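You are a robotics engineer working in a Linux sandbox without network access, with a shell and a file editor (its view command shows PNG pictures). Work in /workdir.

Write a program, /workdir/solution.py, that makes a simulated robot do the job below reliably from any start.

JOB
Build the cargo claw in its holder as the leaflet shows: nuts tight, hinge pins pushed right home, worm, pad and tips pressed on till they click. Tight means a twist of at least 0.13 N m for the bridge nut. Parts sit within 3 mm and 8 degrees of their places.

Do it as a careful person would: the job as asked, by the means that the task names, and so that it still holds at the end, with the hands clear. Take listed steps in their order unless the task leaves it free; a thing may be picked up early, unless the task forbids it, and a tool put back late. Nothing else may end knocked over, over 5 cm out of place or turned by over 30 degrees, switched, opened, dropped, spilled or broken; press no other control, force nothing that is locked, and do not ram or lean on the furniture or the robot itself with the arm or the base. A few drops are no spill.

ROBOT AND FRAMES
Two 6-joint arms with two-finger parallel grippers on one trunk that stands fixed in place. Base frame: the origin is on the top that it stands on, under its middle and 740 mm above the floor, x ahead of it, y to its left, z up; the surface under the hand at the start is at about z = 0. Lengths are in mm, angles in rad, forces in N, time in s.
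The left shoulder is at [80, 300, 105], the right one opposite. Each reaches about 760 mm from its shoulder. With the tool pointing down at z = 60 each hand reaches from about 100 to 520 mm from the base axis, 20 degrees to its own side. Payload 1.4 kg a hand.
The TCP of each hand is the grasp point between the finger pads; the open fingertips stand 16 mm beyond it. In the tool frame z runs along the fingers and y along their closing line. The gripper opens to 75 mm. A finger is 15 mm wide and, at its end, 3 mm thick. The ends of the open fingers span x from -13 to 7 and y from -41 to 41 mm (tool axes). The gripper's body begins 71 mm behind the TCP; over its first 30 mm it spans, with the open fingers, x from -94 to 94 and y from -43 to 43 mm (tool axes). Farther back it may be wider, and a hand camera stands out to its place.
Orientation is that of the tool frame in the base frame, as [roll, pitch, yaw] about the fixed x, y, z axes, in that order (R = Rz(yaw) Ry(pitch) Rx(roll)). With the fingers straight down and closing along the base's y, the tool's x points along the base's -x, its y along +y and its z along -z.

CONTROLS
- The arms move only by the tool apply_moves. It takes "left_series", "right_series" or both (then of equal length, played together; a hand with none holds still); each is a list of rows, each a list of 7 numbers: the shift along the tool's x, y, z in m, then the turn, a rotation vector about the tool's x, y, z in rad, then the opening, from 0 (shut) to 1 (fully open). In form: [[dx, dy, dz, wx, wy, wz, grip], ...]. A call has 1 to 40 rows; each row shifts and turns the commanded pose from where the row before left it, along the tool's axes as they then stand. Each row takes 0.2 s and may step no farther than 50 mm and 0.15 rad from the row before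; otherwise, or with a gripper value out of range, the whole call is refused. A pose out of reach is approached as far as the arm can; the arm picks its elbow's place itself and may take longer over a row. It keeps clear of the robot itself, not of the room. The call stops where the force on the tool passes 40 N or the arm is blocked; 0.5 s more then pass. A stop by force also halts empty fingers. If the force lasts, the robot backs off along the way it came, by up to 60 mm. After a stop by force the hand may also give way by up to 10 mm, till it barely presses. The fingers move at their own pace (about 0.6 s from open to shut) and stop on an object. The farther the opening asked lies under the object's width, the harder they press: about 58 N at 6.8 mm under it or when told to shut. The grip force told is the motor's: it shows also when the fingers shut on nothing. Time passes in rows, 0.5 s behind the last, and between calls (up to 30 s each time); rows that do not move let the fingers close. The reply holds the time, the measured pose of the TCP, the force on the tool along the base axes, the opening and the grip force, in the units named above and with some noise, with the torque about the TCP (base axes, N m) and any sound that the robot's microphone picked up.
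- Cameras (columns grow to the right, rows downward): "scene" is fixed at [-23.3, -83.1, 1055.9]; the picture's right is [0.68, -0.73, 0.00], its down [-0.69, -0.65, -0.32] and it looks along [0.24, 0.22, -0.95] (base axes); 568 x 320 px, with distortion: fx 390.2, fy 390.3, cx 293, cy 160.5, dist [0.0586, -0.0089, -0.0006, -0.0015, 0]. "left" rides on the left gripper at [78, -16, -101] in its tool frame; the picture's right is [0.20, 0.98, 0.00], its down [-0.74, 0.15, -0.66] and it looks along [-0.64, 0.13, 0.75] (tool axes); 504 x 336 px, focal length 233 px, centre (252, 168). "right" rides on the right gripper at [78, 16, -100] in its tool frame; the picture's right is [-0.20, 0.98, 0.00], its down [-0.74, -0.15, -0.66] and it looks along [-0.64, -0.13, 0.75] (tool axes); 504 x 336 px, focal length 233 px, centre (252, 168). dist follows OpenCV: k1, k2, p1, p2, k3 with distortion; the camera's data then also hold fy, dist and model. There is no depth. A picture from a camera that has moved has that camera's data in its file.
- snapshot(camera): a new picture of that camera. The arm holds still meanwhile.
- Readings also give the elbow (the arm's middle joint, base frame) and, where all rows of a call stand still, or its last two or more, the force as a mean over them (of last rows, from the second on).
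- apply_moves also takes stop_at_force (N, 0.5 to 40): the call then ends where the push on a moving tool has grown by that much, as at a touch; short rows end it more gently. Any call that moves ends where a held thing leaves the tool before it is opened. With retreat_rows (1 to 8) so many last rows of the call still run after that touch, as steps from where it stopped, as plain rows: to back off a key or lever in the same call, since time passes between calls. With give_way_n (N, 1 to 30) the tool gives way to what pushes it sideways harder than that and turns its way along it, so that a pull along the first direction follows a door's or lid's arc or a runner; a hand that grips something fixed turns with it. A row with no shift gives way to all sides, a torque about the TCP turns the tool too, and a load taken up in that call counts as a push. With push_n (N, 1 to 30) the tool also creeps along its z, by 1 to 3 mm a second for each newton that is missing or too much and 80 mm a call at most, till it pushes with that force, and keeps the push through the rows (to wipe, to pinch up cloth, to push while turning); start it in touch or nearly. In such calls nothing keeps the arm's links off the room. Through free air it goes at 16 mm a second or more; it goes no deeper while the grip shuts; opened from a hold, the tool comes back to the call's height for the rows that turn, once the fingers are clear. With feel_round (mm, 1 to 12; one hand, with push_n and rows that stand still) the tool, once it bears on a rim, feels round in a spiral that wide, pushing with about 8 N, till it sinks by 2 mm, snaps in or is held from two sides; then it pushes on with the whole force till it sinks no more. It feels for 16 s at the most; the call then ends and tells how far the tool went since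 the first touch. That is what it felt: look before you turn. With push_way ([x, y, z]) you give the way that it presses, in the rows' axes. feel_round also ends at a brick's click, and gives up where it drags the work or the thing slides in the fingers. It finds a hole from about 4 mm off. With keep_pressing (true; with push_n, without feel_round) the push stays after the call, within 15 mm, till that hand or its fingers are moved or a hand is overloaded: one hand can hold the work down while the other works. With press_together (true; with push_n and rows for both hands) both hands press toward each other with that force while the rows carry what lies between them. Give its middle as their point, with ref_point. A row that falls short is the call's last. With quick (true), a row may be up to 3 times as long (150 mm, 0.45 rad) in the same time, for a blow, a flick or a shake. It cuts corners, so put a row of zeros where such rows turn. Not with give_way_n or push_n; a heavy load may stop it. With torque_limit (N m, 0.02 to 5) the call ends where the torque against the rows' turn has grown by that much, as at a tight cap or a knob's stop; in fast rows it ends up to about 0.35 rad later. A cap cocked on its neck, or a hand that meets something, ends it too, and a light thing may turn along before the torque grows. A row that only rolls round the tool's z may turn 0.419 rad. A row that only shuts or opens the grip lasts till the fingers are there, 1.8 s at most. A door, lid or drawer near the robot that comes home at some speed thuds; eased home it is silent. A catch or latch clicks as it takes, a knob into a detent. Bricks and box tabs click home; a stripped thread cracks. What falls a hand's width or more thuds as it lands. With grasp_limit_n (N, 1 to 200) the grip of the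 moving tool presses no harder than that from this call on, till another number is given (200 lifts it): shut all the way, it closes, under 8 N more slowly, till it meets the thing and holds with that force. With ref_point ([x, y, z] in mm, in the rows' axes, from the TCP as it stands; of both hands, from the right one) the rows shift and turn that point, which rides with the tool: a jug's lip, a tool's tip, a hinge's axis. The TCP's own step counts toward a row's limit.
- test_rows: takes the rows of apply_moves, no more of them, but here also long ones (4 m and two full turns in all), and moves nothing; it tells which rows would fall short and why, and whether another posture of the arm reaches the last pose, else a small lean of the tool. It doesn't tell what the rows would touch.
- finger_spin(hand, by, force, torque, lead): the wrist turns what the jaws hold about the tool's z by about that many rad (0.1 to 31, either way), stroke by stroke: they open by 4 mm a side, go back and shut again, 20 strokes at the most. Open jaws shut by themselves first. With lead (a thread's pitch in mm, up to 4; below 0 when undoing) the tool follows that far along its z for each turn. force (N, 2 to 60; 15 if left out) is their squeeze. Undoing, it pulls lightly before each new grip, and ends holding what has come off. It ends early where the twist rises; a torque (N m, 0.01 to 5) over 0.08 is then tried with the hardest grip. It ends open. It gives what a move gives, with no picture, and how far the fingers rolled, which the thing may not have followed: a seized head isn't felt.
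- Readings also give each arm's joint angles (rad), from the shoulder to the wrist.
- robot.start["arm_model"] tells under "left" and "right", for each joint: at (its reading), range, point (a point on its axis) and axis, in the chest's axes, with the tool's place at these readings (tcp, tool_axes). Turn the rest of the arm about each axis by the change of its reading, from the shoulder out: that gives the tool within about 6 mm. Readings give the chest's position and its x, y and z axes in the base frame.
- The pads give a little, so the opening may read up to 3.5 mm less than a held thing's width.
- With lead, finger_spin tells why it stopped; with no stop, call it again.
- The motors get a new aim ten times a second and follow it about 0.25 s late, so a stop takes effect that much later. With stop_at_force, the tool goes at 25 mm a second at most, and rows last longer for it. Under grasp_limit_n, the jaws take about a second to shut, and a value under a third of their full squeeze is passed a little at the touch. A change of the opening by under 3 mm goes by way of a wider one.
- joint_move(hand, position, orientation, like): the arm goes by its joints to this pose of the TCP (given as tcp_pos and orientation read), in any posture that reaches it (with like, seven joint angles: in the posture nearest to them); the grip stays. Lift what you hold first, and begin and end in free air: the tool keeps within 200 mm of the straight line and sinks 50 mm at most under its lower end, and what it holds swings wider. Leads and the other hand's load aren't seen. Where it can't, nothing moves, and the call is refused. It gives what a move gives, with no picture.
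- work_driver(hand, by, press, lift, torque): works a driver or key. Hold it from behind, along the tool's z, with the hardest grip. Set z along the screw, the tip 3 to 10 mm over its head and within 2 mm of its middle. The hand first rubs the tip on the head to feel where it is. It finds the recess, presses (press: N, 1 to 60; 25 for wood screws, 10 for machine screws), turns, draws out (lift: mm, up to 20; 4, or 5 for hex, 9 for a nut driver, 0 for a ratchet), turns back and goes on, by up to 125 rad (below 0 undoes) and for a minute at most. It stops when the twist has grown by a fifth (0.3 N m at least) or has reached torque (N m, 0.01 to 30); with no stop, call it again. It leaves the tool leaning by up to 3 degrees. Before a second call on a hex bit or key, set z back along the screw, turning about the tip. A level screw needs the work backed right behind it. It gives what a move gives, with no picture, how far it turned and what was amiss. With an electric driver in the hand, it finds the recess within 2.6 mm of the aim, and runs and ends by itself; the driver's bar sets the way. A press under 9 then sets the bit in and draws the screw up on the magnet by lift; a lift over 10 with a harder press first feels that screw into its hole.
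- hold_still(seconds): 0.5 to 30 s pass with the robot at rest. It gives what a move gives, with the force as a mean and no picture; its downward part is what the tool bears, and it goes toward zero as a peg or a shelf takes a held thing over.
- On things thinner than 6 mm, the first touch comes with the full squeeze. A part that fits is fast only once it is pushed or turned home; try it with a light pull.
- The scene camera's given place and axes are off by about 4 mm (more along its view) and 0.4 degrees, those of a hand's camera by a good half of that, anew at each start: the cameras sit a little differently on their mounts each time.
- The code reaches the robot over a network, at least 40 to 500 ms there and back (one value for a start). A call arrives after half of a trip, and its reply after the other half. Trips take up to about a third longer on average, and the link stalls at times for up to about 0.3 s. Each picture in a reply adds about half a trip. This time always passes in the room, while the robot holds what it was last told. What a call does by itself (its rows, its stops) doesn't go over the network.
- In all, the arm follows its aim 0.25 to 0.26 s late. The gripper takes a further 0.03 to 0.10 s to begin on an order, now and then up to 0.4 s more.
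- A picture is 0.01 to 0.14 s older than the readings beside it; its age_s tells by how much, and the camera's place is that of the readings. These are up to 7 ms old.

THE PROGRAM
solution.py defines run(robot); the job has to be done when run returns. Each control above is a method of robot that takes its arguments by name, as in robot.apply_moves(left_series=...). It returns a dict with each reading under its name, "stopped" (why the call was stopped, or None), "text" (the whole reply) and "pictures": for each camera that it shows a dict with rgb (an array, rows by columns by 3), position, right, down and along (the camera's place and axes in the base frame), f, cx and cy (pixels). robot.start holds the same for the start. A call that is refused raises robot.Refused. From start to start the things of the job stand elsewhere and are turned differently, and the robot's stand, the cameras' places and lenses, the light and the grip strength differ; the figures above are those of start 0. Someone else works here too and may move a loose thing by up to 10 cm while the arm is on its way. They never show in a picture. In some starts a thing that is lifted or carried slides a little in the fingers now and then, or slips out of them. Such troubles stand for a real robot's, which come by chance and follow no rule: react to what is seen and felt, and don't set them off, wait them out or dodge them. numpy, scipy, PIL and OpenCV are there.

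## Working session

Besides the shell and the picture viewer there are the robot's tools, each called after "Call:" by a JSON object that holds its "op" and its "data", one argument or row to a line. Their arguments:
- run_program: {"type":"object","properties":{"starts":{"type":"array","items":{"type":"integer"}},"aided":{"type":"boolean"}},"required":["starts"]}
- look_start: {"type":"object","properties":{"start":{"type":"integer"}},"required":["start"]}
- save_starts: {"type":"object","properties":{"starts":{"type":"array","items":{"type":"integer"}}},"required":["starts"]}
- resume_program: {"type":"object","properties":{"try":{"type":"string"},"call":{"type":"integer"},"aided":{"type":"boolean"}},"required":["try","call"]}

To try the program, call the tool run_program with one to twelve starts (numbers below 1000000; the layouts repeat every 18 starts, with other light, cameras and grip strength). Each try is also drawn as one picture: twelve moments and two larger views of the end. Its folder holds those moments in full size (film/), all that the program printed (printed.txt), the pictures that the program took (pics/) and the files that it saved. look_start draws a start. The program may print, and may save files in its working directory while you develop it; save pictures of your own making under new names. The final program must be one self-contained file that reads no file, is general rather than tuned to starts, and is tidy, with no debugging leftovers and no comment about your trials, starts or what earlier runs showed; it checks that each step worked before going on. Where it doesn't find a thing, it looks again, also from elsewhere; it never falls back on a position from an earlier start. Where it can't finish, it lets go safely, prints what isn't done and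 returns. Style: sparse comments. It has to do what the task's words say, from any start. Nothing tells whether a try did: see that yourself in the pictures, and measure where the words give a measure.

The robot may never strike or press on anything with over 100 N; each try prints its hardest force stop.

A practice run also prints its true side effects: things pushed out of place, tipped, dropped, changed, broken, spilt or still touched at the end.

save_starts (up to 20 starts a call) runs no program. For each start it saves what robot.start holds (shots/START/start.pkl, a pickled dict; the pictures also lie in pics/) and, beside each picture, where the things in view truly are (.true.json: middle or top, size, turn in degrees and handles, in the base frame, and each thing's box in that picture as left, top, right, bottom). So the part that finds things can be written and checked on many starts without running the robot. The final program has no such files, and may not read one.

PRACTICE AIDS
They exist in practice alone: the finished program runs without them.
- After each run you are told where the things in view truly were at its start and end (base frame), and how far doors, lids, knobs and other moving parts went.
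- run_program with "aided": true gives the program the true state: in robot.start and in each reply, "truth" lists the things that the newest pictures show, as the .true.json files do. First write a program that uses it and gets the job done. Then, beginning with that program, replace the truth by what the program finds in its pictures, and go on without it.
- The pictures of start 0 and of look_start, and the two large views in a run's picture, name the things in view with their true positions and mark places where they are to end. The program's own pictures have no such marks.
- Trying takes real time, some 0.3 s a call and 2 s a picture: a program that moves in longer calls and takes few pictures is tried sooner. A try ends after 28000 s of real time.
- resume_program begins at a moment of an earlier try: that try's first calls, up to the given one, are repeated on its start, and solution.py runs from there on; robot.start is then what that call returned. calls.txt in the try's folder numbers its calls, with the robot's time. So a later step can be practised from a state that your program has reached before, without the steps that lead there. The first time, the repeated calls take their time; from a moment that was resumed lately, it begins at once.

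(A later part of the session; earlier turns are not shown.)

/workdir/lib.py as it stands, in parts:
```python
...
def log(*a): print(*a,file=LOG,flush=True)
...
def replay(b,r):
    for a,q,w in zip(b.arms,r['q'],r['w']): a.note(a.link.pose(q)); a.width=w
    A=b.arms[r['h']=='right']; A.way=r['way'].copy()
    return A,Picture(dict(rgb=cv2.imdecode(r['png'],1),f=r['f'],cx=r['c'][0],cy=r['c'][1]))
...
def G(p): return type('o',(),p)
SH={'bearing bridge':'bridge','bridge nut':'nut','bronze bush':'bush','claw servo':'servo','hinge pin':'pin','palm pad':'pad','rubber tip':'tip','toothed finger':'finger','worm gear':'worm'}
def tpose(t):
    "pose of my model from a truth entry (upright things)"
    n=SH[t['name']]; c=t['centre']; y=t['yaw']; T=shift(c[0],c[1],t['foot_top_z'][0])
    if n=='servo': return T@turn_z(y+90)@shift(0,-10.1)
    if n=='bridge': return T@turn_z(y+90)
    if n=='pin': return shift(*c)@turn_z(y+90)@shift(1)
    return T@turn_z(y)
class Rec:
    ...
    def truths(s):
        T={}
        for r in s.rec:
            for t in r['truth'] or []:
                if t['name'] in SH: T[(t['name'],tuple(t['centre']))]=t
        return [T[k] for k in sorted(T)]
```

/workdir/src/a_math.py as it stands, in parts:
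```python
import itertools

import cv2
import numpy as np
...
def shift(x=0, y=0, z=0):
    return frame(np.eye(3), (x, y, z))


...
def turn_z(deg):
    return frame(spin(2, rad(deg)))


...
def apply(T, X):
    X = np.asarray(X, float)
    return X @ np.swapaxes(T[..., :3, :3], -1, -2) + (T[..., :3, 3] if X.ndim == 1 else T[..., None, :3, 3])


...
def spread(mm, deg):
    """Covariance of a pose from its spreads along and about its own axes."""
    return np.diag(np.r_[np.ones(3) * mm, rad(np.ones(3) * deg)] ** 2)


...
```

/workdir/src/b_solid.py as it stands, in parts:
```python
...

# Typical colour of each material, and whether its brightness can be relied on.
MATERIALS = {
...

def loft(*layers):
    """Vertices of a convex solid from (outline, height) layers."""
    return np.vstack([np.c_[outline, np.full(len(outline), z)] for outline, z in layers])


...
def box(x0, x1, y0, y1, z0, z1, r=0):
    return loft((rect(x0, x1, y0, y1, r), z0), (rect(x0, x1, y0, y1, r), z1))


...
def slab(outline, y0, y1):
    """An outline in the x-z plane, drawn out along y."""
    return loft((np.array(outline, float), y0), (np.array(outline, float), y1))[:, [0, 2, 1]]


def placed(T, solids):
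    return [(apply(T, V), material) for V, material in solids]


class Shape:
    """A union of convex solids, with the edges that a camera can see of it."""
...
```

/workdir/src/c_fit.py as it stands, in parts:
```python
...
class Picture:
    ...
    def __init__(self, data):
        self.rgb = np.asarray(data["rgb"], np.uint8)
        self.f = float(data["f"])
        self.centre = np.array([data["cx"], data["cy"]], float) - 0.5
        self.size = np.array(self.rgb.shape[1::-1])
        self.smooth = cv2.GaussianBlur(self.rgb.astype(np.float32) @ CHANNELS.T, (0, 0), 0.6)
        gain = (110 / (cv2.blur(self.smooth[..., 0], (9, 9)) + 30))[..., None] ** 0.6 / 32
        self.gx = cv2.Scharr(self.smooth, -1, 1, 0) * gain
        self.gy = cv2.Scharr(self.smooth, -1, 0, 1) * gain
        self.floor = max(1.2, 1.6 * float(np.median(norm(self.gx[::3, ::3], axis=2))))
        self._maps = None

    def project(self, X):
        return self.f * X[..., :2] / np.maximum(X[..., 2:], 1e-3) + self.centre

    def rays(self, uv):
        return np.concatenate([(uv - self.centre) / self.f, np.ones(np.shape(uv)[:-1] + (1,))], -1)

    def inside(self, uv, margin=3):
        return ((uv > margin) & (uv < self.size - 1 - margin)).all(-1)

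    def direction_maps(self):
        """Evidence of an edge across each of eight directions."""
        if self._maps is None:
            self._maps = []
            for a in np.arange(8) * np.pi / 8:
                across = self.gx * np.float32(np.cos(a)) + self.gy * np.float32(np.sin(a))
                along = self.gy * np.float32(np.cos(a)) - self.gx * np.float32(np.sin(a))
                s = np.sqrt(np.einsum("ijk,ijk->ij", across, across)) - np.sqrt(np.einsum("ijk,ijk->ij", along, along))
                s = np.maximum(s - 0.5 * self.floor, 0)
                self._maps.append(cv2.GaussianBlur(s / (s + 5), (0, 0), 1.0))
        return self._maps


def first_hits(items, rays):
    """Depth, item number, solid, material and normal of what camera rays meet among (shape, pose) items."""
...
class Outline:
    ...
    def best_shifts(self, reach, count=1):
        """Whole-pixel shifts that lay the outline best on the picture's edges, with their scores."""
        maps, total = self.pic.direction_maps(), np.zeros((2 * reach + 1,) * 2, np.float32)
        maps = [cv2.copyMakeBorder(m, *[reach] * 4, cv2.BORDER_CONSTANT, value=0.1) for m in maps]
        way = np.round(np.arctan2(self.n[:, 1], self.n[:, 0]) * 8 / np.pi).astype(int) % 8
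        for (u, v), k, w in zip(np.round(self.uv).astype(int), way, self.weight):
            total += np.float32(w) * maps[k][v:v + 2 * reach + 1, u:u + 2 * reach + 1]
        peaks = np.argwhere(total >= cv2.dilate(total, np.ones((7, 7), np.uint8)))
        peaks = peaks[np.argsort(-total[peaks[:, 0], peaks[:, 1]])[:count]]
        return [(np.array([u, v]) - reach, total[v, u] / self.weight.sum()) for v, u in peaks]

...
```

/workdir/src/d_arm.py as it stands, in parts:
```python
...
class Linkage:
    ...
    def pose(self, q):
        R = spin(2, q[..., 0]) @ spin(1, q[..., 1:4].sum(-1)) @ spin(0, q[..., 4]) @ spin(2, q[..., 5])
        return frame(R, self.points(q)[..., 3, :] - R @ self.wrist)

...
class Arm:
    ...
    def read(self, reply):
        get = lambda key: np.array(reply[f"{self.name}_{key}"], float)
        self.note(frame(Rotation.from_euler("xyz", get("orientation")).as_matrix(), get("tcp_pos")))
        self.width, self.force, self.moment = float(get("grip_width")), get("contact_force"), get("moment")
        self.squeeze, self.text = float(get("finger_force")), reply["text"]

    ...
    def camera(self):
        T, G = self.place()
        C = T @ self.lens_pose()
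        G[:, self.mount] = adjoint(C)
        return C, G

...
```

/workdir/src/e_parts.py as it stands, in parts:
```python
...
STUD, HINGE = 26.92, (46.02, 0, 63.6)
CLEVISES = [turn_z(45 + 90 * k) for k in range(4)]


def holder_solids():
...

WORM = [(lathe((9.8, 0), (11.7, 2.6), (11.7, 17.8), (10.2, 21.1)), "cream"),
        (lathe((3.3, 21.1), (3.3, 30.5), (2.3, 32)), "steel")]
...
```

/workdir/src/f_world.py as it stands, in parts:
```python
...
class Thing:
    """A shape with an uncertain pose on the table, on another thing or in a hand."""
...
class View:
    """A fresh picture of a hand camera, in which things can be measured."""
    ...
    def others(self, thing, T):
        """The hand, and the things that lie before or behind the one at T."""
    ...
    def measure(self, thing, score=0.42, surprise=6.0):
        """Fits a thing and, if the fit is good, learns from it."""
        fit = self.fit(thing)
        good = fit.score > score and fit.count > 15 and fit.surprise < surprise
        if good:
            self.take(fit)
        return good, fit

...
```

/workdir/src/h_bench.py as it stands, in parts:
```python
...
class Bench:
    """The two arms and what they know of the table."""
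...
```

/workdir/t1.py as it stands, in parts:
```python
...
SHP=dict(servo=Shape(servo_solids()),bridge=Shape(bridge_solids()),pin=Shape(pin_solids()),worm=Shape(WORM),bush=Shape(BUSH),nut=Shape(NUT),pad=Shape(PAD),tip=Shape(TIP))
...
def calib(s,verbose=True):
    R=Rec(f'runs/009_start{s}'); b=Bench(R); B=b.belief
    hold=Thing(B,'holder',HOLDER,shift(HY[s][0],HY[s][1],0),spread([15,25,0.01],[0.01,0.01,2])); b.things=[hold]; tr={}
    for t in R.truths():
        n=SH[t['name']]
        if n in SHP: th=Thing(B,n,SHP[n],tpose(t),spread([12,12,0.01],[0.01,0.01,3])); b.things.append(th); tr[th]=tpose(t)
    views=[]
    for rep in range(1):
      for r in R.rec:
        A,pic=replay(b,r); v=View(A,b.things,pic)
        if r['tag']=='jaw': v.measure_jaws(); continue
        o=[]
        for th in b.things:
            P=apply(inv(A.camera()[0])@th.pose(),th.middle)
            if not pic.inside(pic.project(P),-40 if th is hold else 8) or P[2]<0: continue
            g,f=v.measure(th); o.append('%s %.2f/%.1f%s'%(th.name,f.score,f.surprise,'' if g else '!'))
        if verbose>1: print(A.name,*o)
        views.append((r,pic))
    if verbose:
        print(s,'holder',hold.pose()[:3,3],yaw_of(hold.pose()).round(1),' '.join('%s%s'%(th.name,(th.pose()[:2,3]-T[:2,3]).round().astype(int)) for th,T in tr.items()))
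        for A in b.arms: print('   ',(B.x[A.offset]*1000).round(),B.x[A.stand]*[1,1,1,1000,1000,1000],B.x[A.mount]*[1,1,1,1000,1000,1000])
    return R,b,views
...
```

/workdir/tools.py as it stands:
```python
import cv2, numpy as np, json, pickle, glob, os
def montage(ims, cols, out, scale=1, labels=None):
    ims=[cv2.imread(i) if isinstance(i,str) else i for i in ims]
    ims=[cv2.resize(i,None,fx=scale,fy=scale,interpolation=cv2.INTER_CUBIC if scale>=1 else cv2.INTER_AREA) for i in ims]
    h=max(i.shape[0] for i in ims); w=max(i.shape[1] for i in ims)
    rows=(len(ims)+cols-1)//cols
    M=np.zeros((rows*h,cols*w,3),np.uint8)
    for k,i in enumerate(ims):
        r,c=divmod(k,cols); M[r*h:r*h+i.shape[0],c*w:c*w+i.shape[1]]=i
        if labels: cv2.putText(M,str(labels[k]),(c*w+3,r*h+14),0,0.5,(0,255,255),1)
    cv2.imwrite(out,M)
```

View /workdir/v/a.png

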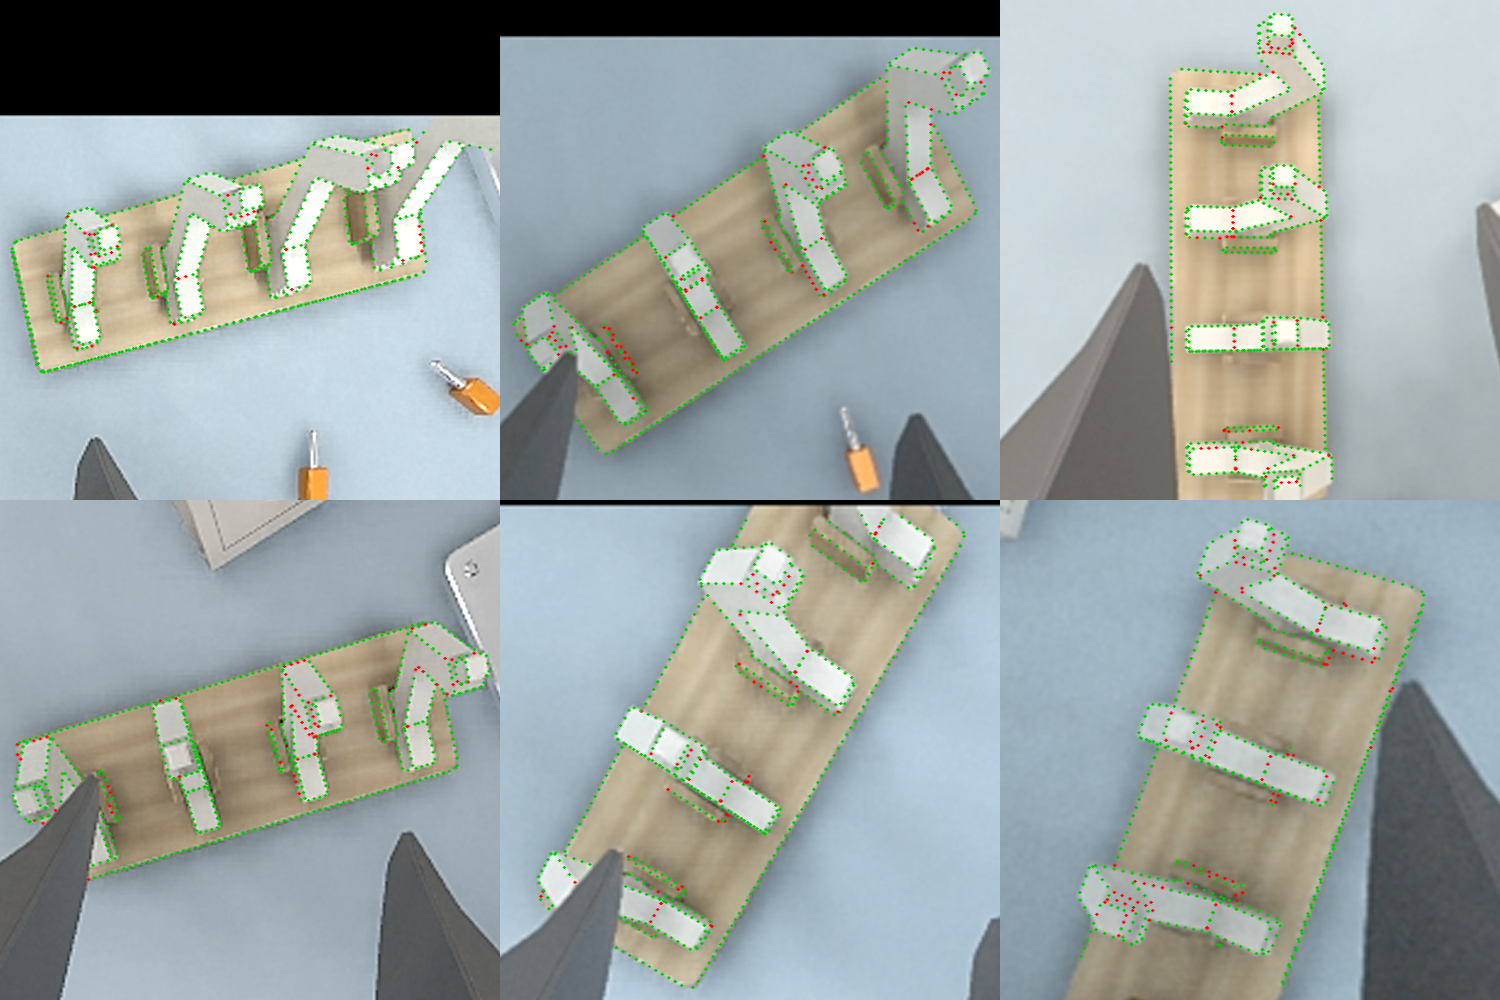

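View /workdir/v/b.png

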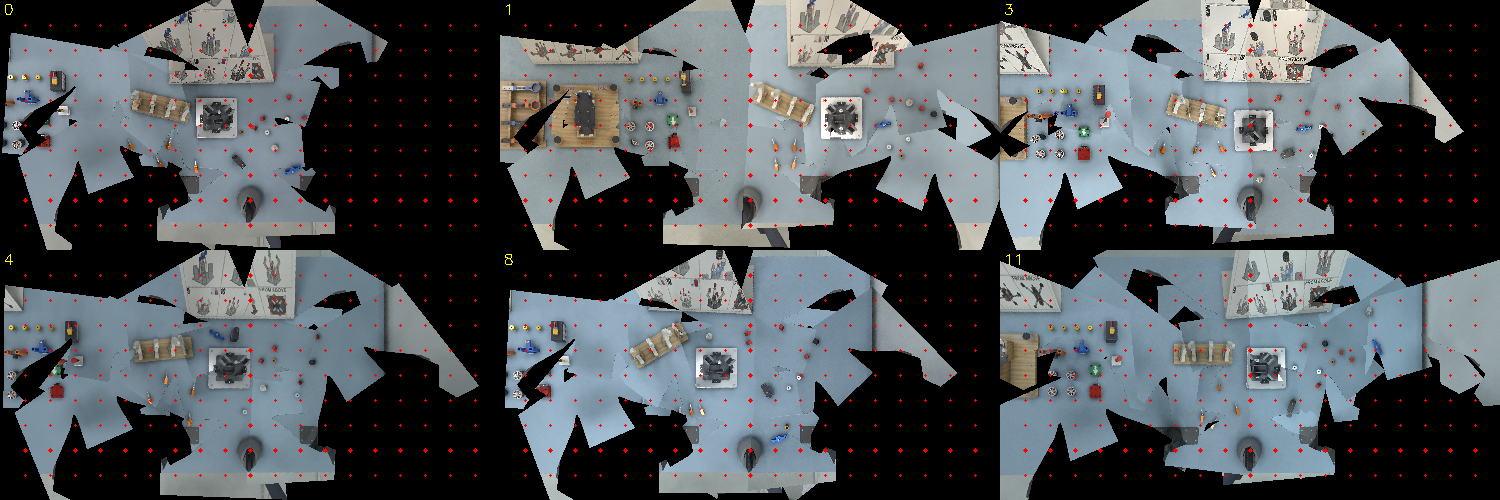

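```bash
cd /workdir && python3 - <<'E'
p='src/e_parts.py'; s=open(p).read()
s=s.replace('''WORM = [''','''def finger_solids():
    outlines = ([(-32.6, 8), (-9.6, 8), (-9.6, 25.5), (-31, 25.5)], [(-9.6, 0), (9.6, 0), (9.6, 25), (-9.6, 25.5)],
                [(-9.6, 25.5), (9.6, 25), (30.2, 58.9), (15, 58.9)],
                [(15, 58.9), (30.2, 58.9), (10.7, 91), (-2, 91), (-2, 86)])
    return [(slab(outline, -6, 6), "white") for outline in outlines] + [(box(1, 9, -4, 4, 91, 101), "white")]


def rack_solids():
    cheeks = [(box(-13.7, 13.7, side * 6.5, side * 12.2, 0, 14.75), "wood") for side in (-1, 1)]
    return [(box(-40, 40, -115, 115, 0, 10, 4), "wood")] + [s for slot in SLOTS for s in placed(slot, cheeks)]


WORM = [''').replace('''CLEVISES = [turn_z(45 + 90 * k) for k in range(4)]
''','''CLEVISES = [turn_z(45 + 90 * k) for k in range(4)]
SLOTS = [shift(0, 58 * k - 87, 10) for k in range(4)]
''')
open(p,'w').write(s)
p='lib.py'; s=open(p).read()
s=s.replace("    if n=='bridge'","    if n=='finger': return T@turn_z(y)@shift(1.3)\n    if n=='bridge'"); open(p,'w').write(s)
E
cat > t2.py <<'E'
from t1 import *
SHP['finger']=Shape(finger_solids()); RACK=Shape(rack_solids())
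def table_colour(rgb):
    X=rgb[::4,::4].reshape(-1,3).astype(float)+1; L=np.log(X); a,b=L[:,0]-L[:,1],L[:,2]-L[:,1]
    m=(b-a>0.12)&(b-a<0.6)&(abs(a+b+0.05)<0.15)&(X[:,1]>70)
    return np.median(X[m],0),m.mean()
names=list(MATERIALS); D={}
for s in (0,1,3,4,8,11):
    R,b,views=calib(s,0); F=[t for t in R.truths() if t['name']=='toothed finger']; W=np.mean([tpose(t) for t in F],0); W[2,3]=0
    b.things.append(Thing(b.belief,'rack',RACK,W,spread([2,2,.01],[.01,.01,1]))); tc=[]
    for r,pic in views:
        A,_=replay(b,r); v=View(A,b.things,pic); t,fr=table_colour(pic.rgb); tc.append(str(t.astype(int).tolist()).replace(' ','')); g=np.array([118,138,153])/t
        for th in b.things:
            P=apply(inv(A.camera()[0])@th.pose(),th.middle)
            if not pic.inside(pic.project(P),8) or P[2]<0: continue
            ok,f=v.measure(th)
            if not ok: continue
            uv=pic.project(apply(f.T,th.shape.V)); lo=np.maximum(uv.min(0)-2,0).astype(int); hi=np.minimum(uv.max(0)+3,pic.size).astype(int)
            U=np.stack(np.meshgrid(np.arange(lo[0],hi[0]),np.arange(lo[1],hi[1])),-1); d,item,so,mat,n=first_hits([(th.shape,f.T)]+v.others(th,f.T),pic.rays(U.reshape(-1,2)))
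            for m in set(mat[item==0]):
                M=cv2.erode(((mat==m)&(item==0)).reshape(U.shape[:2]).astype(np.uint8),np.ones((3,3)))>0
                c=pic.rgb[lo[1]:hi[1],lo[0]:hi[0]][M]*g
                if len(c): D.setdefault((th.name,names[m]),[]).append(c[np.random.default_rng(0).integers(len(c),size=60)])
    print(s,*tc)
im=[]
for k,c in sorted(D.items()):
    c=np.vstack(c); L=np.log(c+12); f=np.c_[L.mean(1),L[:,0]-L[:,2],L[:,1]-(L[:,0]+L[:,2])/2]
    print('%-18s'%' '.join(k),np.median(c,0).round(),*[np.percentile(f[:,i],(5,50,95)) for i in range(3)])
E
python3 t2.py
```

```text
0 [118,133,143] [123,138,149] [129,144,155] [137,152,164] [126,141,152] [117,129,139] [123,137,147]
1 [139,153,157] [140,154,159] [127,141,145] [120,132,136] [131,145,149] [164,180,186] [148,161,167] [167,183,189] [139,152,157] [154,168,174]
3 [152,173,186] [152,173,187] [150,171,184] [151,171,184] [164,187,201] [137,150,156] [145,160,166] [147,162,168]
4 [115,134,147] [110,129,141] [117,137,150] [115,134,147] [119,139,153] [111,131,143] [120,142,155] [108,128,140]
8 [136,160,179] [133,156,174] [146,171,190] [140,164,183] [148,174,194] [129,152,169] [131,154,172] [116,137,153]
11 [115,138,153] [119,142,157] [124,148,165] [122,146,161] [118,141,157] [131,161,179] [123,151,168] [115,142,157] [130,159,173]
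bridge blue        [ 43.  80. 147.] [3.96 4.52 4.94] [-1.39 -1.06 -0.85] [-0.03 -0.    0.04]
bridge hole        [ 0.  7. 49.] [3.01 3.15 3.81] [-1.8  -1.47 -0.84] [-0.74 -0.38  0.01]
bridge steel       [140. 149. 162.] [4.66 5.1  5.36] [-0.35 -0.12 -0.07] [-0.04 -0.01  0.  ]
bush brass         [131. 105.  72.] [3.97 4.72 4.96] [0.4  0.55 0.74] [0.04 0.06 0.14]
bush hole          [38. 28. 18.] [3.1  3.65 4.15] [-0.02  0.57  1.22] [-0.01  0.05  0.22]
finger white       [145. 150. 148.] [4.76 5.07 5.29] [-0.04 -0.01  0.06] [0.01 0.02 0.03]
holder black       [45. 48. 52.] [3.71 4.1  4.86] [-0.15 -0.1  -0.05] [-0.03 -0.01  0.02]
holder brass       [78. 70. 48.] [4.31 4.33 4.36] [0.4 0.4 0.4] [0.11 0.11 0.12]
holder bright      [139. 145. 150.] [4.49 5.05 5.45] [-0.1  -0.06 -0.02] [-0.01  0.    0.01]
holder grey        [61. 65. 70.] [3.76 4.35 4.9 ] [-0.17 -0.12 -0.09] [-0.01  0.    0.02]
holder plate       [153. 158. 163.] [4.9  5.14 5.44] [-0.09 -0.06 -0.04] [-0.01  0.    0.01]
holder post        [76. 82. 89.] [4.35 4.55 5.17] [-0.18 -0.14 -0.07] [-0.01  0.    0.01]
nut bright         [193. 200. 208.] [5.12 5.36 5.57] [-0.08 -0.06  0.  ] [-0.01  0.    0.01]
nut hole           [26. 31. 36.] [2.7  3.76 4.26] [-0.34 -0.12 -0.02] [-0.07  0.02  0.05]
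nut mirror         [ 93. 109. 123.] [4.63 4.79 4.84] [-0.28 -0.25 -0.22] [0.01 0.02 0.03]
pad black          [42. 43. 46.] [3.39 4.03 4.19] [-0.21 -0.1  -0.03] [-0.03 -0.01  0.02]
pin orange         [164.  94.  36.] [3.98 4.54 5.26] [0.29 1.15 1.72] [-0.02  0.12  0.3 ]
pin steel          [147. 153. 160.] [4.8  5.1  5.45] [-0.12 -0.08 -0.02] [-0.01  0.    0.01]
rack wood          [122. 110.  86.] [4.38 4.76 4.97] [0.25 0.32 0.39] [0.05 0.06 0.08]
servo black        [56. 59. 65.] [3.7  4.28 4.82] [-0.28 -0.12 -0.06] [-0.06 -0.01  0.02]
servo brass        [139. 121.  77.] [3.24 4.79 5.37] [0.17 0.5  0.86] [0.05 0.12 0.23]
servo purple       [51. 45. 90.] [4.01 4.25 4.82] [-0.55 -0.44 -0.26] [-0.64 -0.36 -0.12]
tip red            [130.  52.  47.] [3.92 4.4  4.58] [0.67 0.88 0.98] [-0.4  -0.37 -0.32]
worm cream         [144. 146. 139.] [4.64 5.04 5.23] [-0.01  0.03  0.05] [0.02 0.03 0.04]
worm steel         [135. 142. 147.] [4.65 5.03 5.56] [-0.18 -0.08  0.  ] [-0.01  0.01  0.02]
```

```bash
cd /workdir && python3 - <<'E'
p='src/b_solid.py'; s=open(p).read()
a=s.index('# Typical colour'); b=s.index('def loft')
s=s[:a]+'''# Mean and spread of each tint in log brightness, red over blue and green over both, with the table as reference.
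TINTS = {
    "table": ((4.92, -0.24, 0.024), (0.17, 0.035, 0.015)), "dark": ((4.05, -0.12, 0), (0.33, 0.08, 0.04)),
    "light": ((5.15, -0.04, 0.01), (0.25, 0.06, 0.02)), "blue": ((4.5, -0.95, -0.02), (0.4, 0.28, 0.07)),
    "purple": ((4.25, -0.43, -0.33), (0.3, 0.12, 0.13)), "red": ((4.4, 0.8, -0.35), (0.25, 0.25, 0.08)),
    "orange": ((4.55, 1.2, 0.12), (0.4, 0.35, 0.1)), "brass": ((4.65, 0.55, 0.07), (0.35, 0.13, 0.05)),
    "wood": ((4.75, 0.3, 0.06), (0.2, 0.08, 0.025)), "other": ((4.6, 0.3, 0.3), (0.6, 0.9, 0.5)),
}
# Typical colour of each material, whether its brightness can be relied on, and the tints that it may show.
MATERIALS = {
    "table": ((118, 138, 153), 1, "table"), "plate": ((165, 163, 163), 0, "light"), "grey": ((72, 73, 76), 1, "dark"),
    "black": ((42, 42, 43), 1, "dark"), "hole": ((22, 22, 24), 1, "dark blue brass"), "jaw": ((48, 48, 48), 1, "dark"),
    "steel": ((170, 172, 175), 0, "light table"), "post": ((95, 98, 103), 0, "dark light"),
    "brass": ((130, 100, 50), 0, "brass wood"), "red": ((140, 38, 32), 1, "red"),
    "orange": ((170, 82, 14), 1, "orange"), "blue": ((45, 85, 160), 1, "blue"),
    "purple": ((75, 35, 115), 1, "purple"), "cream": ((160, 155, 140), 0, "light"),
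    "white": ((160, 159, 153), 0, "light"), "wood": ((140, 112, 75), 0, "wood brass"),
    "bright": ((215, 215, 215), 1, "light"), "mirror": ((130, 145, 158), 0, "table light dark"),
}
MATERIAL = {name: k for k, name in enumerate(MATERIALS)}
CHANNELS = np.array([[1 / 3, 1 / 3, 1 / 3], [0.6, 0, -0.6], [-0.35, 0.7, -0.35]], np.float32)
COLOUR = np.array([colour for colour, _, _ in MATERIALS.values()]) @ CHANNELS.T
STEADY = np.array([steady for _, steady, _ in MATERIALS.values()], bool)


def tint_set(names):
    return np.array([tint in names.split() for tint in TINTS])


SHOWS = np.array([tint_set(names) for _, _, names in MATERIALS.values()])


'''+s[b:]
open(p,'w').write(s)

p='src/c_fit.py'; s=open(p).read()
s=s.replace('''        self._maps = None

''','''
''').replace('''    def direction_maps(self):
        """Evidence of an edge across each of eight directions."""
        if self._maps is None:
            self._maps = []
            for a in np.arange(8) * np.pi / 8:
                across = self.gx * np.float32(np.cos(a)) + self.gy * np.float32(np.sin(a))
                along = self.gy * np.float32(np.cos(a)) - self.gx * np.float32(np.sin(a))
                s = np.sqrt(np.einsum("ijk,ijk->ij", across, across)) - np.sqrt(np.einsum("ijk,ijk->ij", along, along))
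                s = np.maximum(s - 0.5 * self.floor, 0)
                self._maps.append(cv2.GaussianBlur(s / (s + 5), (0, 0), 1.0))
        return self._maps
''','''    @cached_property
    def direction_maps(self):
        """Evidence of an edge across each of eight directions."""
        xx, xy, yy = (np.einsum("ijk,ijk->ij", *pair) for pair in itertools.combinations_with_replacement((self.gx, self.gy), 2))
        turns = np.arange(8, dtype=np.float32) * np.float32(np.pi / 4)
        across = [np.sqrt(abs(xx + yy + (xx - yy) * np.cos(a) + 2 * xy * np.sin(a)) / 2) for a in turns]
        excess = [np.maximum(across[k] - across[k - 4] - 0.5 * self.floor, 0) for k in range(8)]
        return [cv2.GaussianBlur(s / (s + 5), (0, 0), 1.0) for s in excess]

    @cached_property
    def tints(self):
        """The tint number of each pixel. The table is the bluest of the large light areas."""
        rgb = cv2.GaussianBlur(self.rgb.astype(np.float32), (0, 0), 0.7)
        sample = rgb[::4, ::4][rgb[::4, ::4, 1] > min(75, rgb[::4, ::4, 1].mean())] + 1
        warmth = np.log(sample[:, 0] / sample[:, 2])
        mode = np.percentile(warmth, 8, method="nearest")
        for _ in range(3):
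            near = abs(warmth - mode) < 0.05
            mode = warmth[near].mean()
        rgb *= np.float32(MATERIALS["table"][0] / np.median(sample[near], axis=0))
        r, g, b = cv2.split(np.log(rgb + 12))
        traits = (r + g + b) / 3, r - b, g - (r + b) / 2
        return np.argmin([np.log(1 + sum(((t - m) / s) ** 2 for t, m, s in zip(traits, mean, sd)) / 5)
                          + float(np.log(sd).sum()) / 4 for mean, sd in TINTS.values()], axis=0)

    def pixels(self, low, high, most=700):
        """An even sample of the pixels in a box."""
        low, high = np.clip(low, 0, self.size).astype(int), np.clip(high, 0, self.size).astype(int)
        step = int(np.sqrt(np.prod(high - low) / most)) + 1
        return np.mgrid[low[0]:high[0]:step, low[1]:high[1]:step].reshape(2, -1).T
''').replace("self.pic.direction_maps()","self.pic.direction_maps")
open(p,'w').write(s)
p='src/a_math.py'; s=open(p).read()
s=s.replace("import itertools\n","import itertools\nfrom functools import cached_property\n"); open(p,'w').write(s)
E
cat > t2.py <<'E'
from lib import *
PAL=np.array([(190,170,150),(0,0,0),(255,255,255),(255,60,0),(160,0,120),(0,0,255),(0,140,255),(0,110,140),(130,200,220),(0,255,0)],np.uint8)
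ims=[]
for s,ks in ((0,(8,11)),(1,(7,12)),(3,(9,12)),(4,(7,11)),(8,(8,12)),(11,(9,13))):
    R=Rec(f'runs/009_start{s}'); b=Bench(R)
    for k in ks:
        A,pic=replay(b,R.rec[k]); t=time.time(); ims.append(PAL[pic.tints]); dt=time.time()-t
print(dt); t=time.time(); pic.direction_maps; print(time.time()-t)
montage(ims,3,'v/a.png')
E
python3 t2.py
```

```text
0.009172439575195312
0.005720853805541992
```

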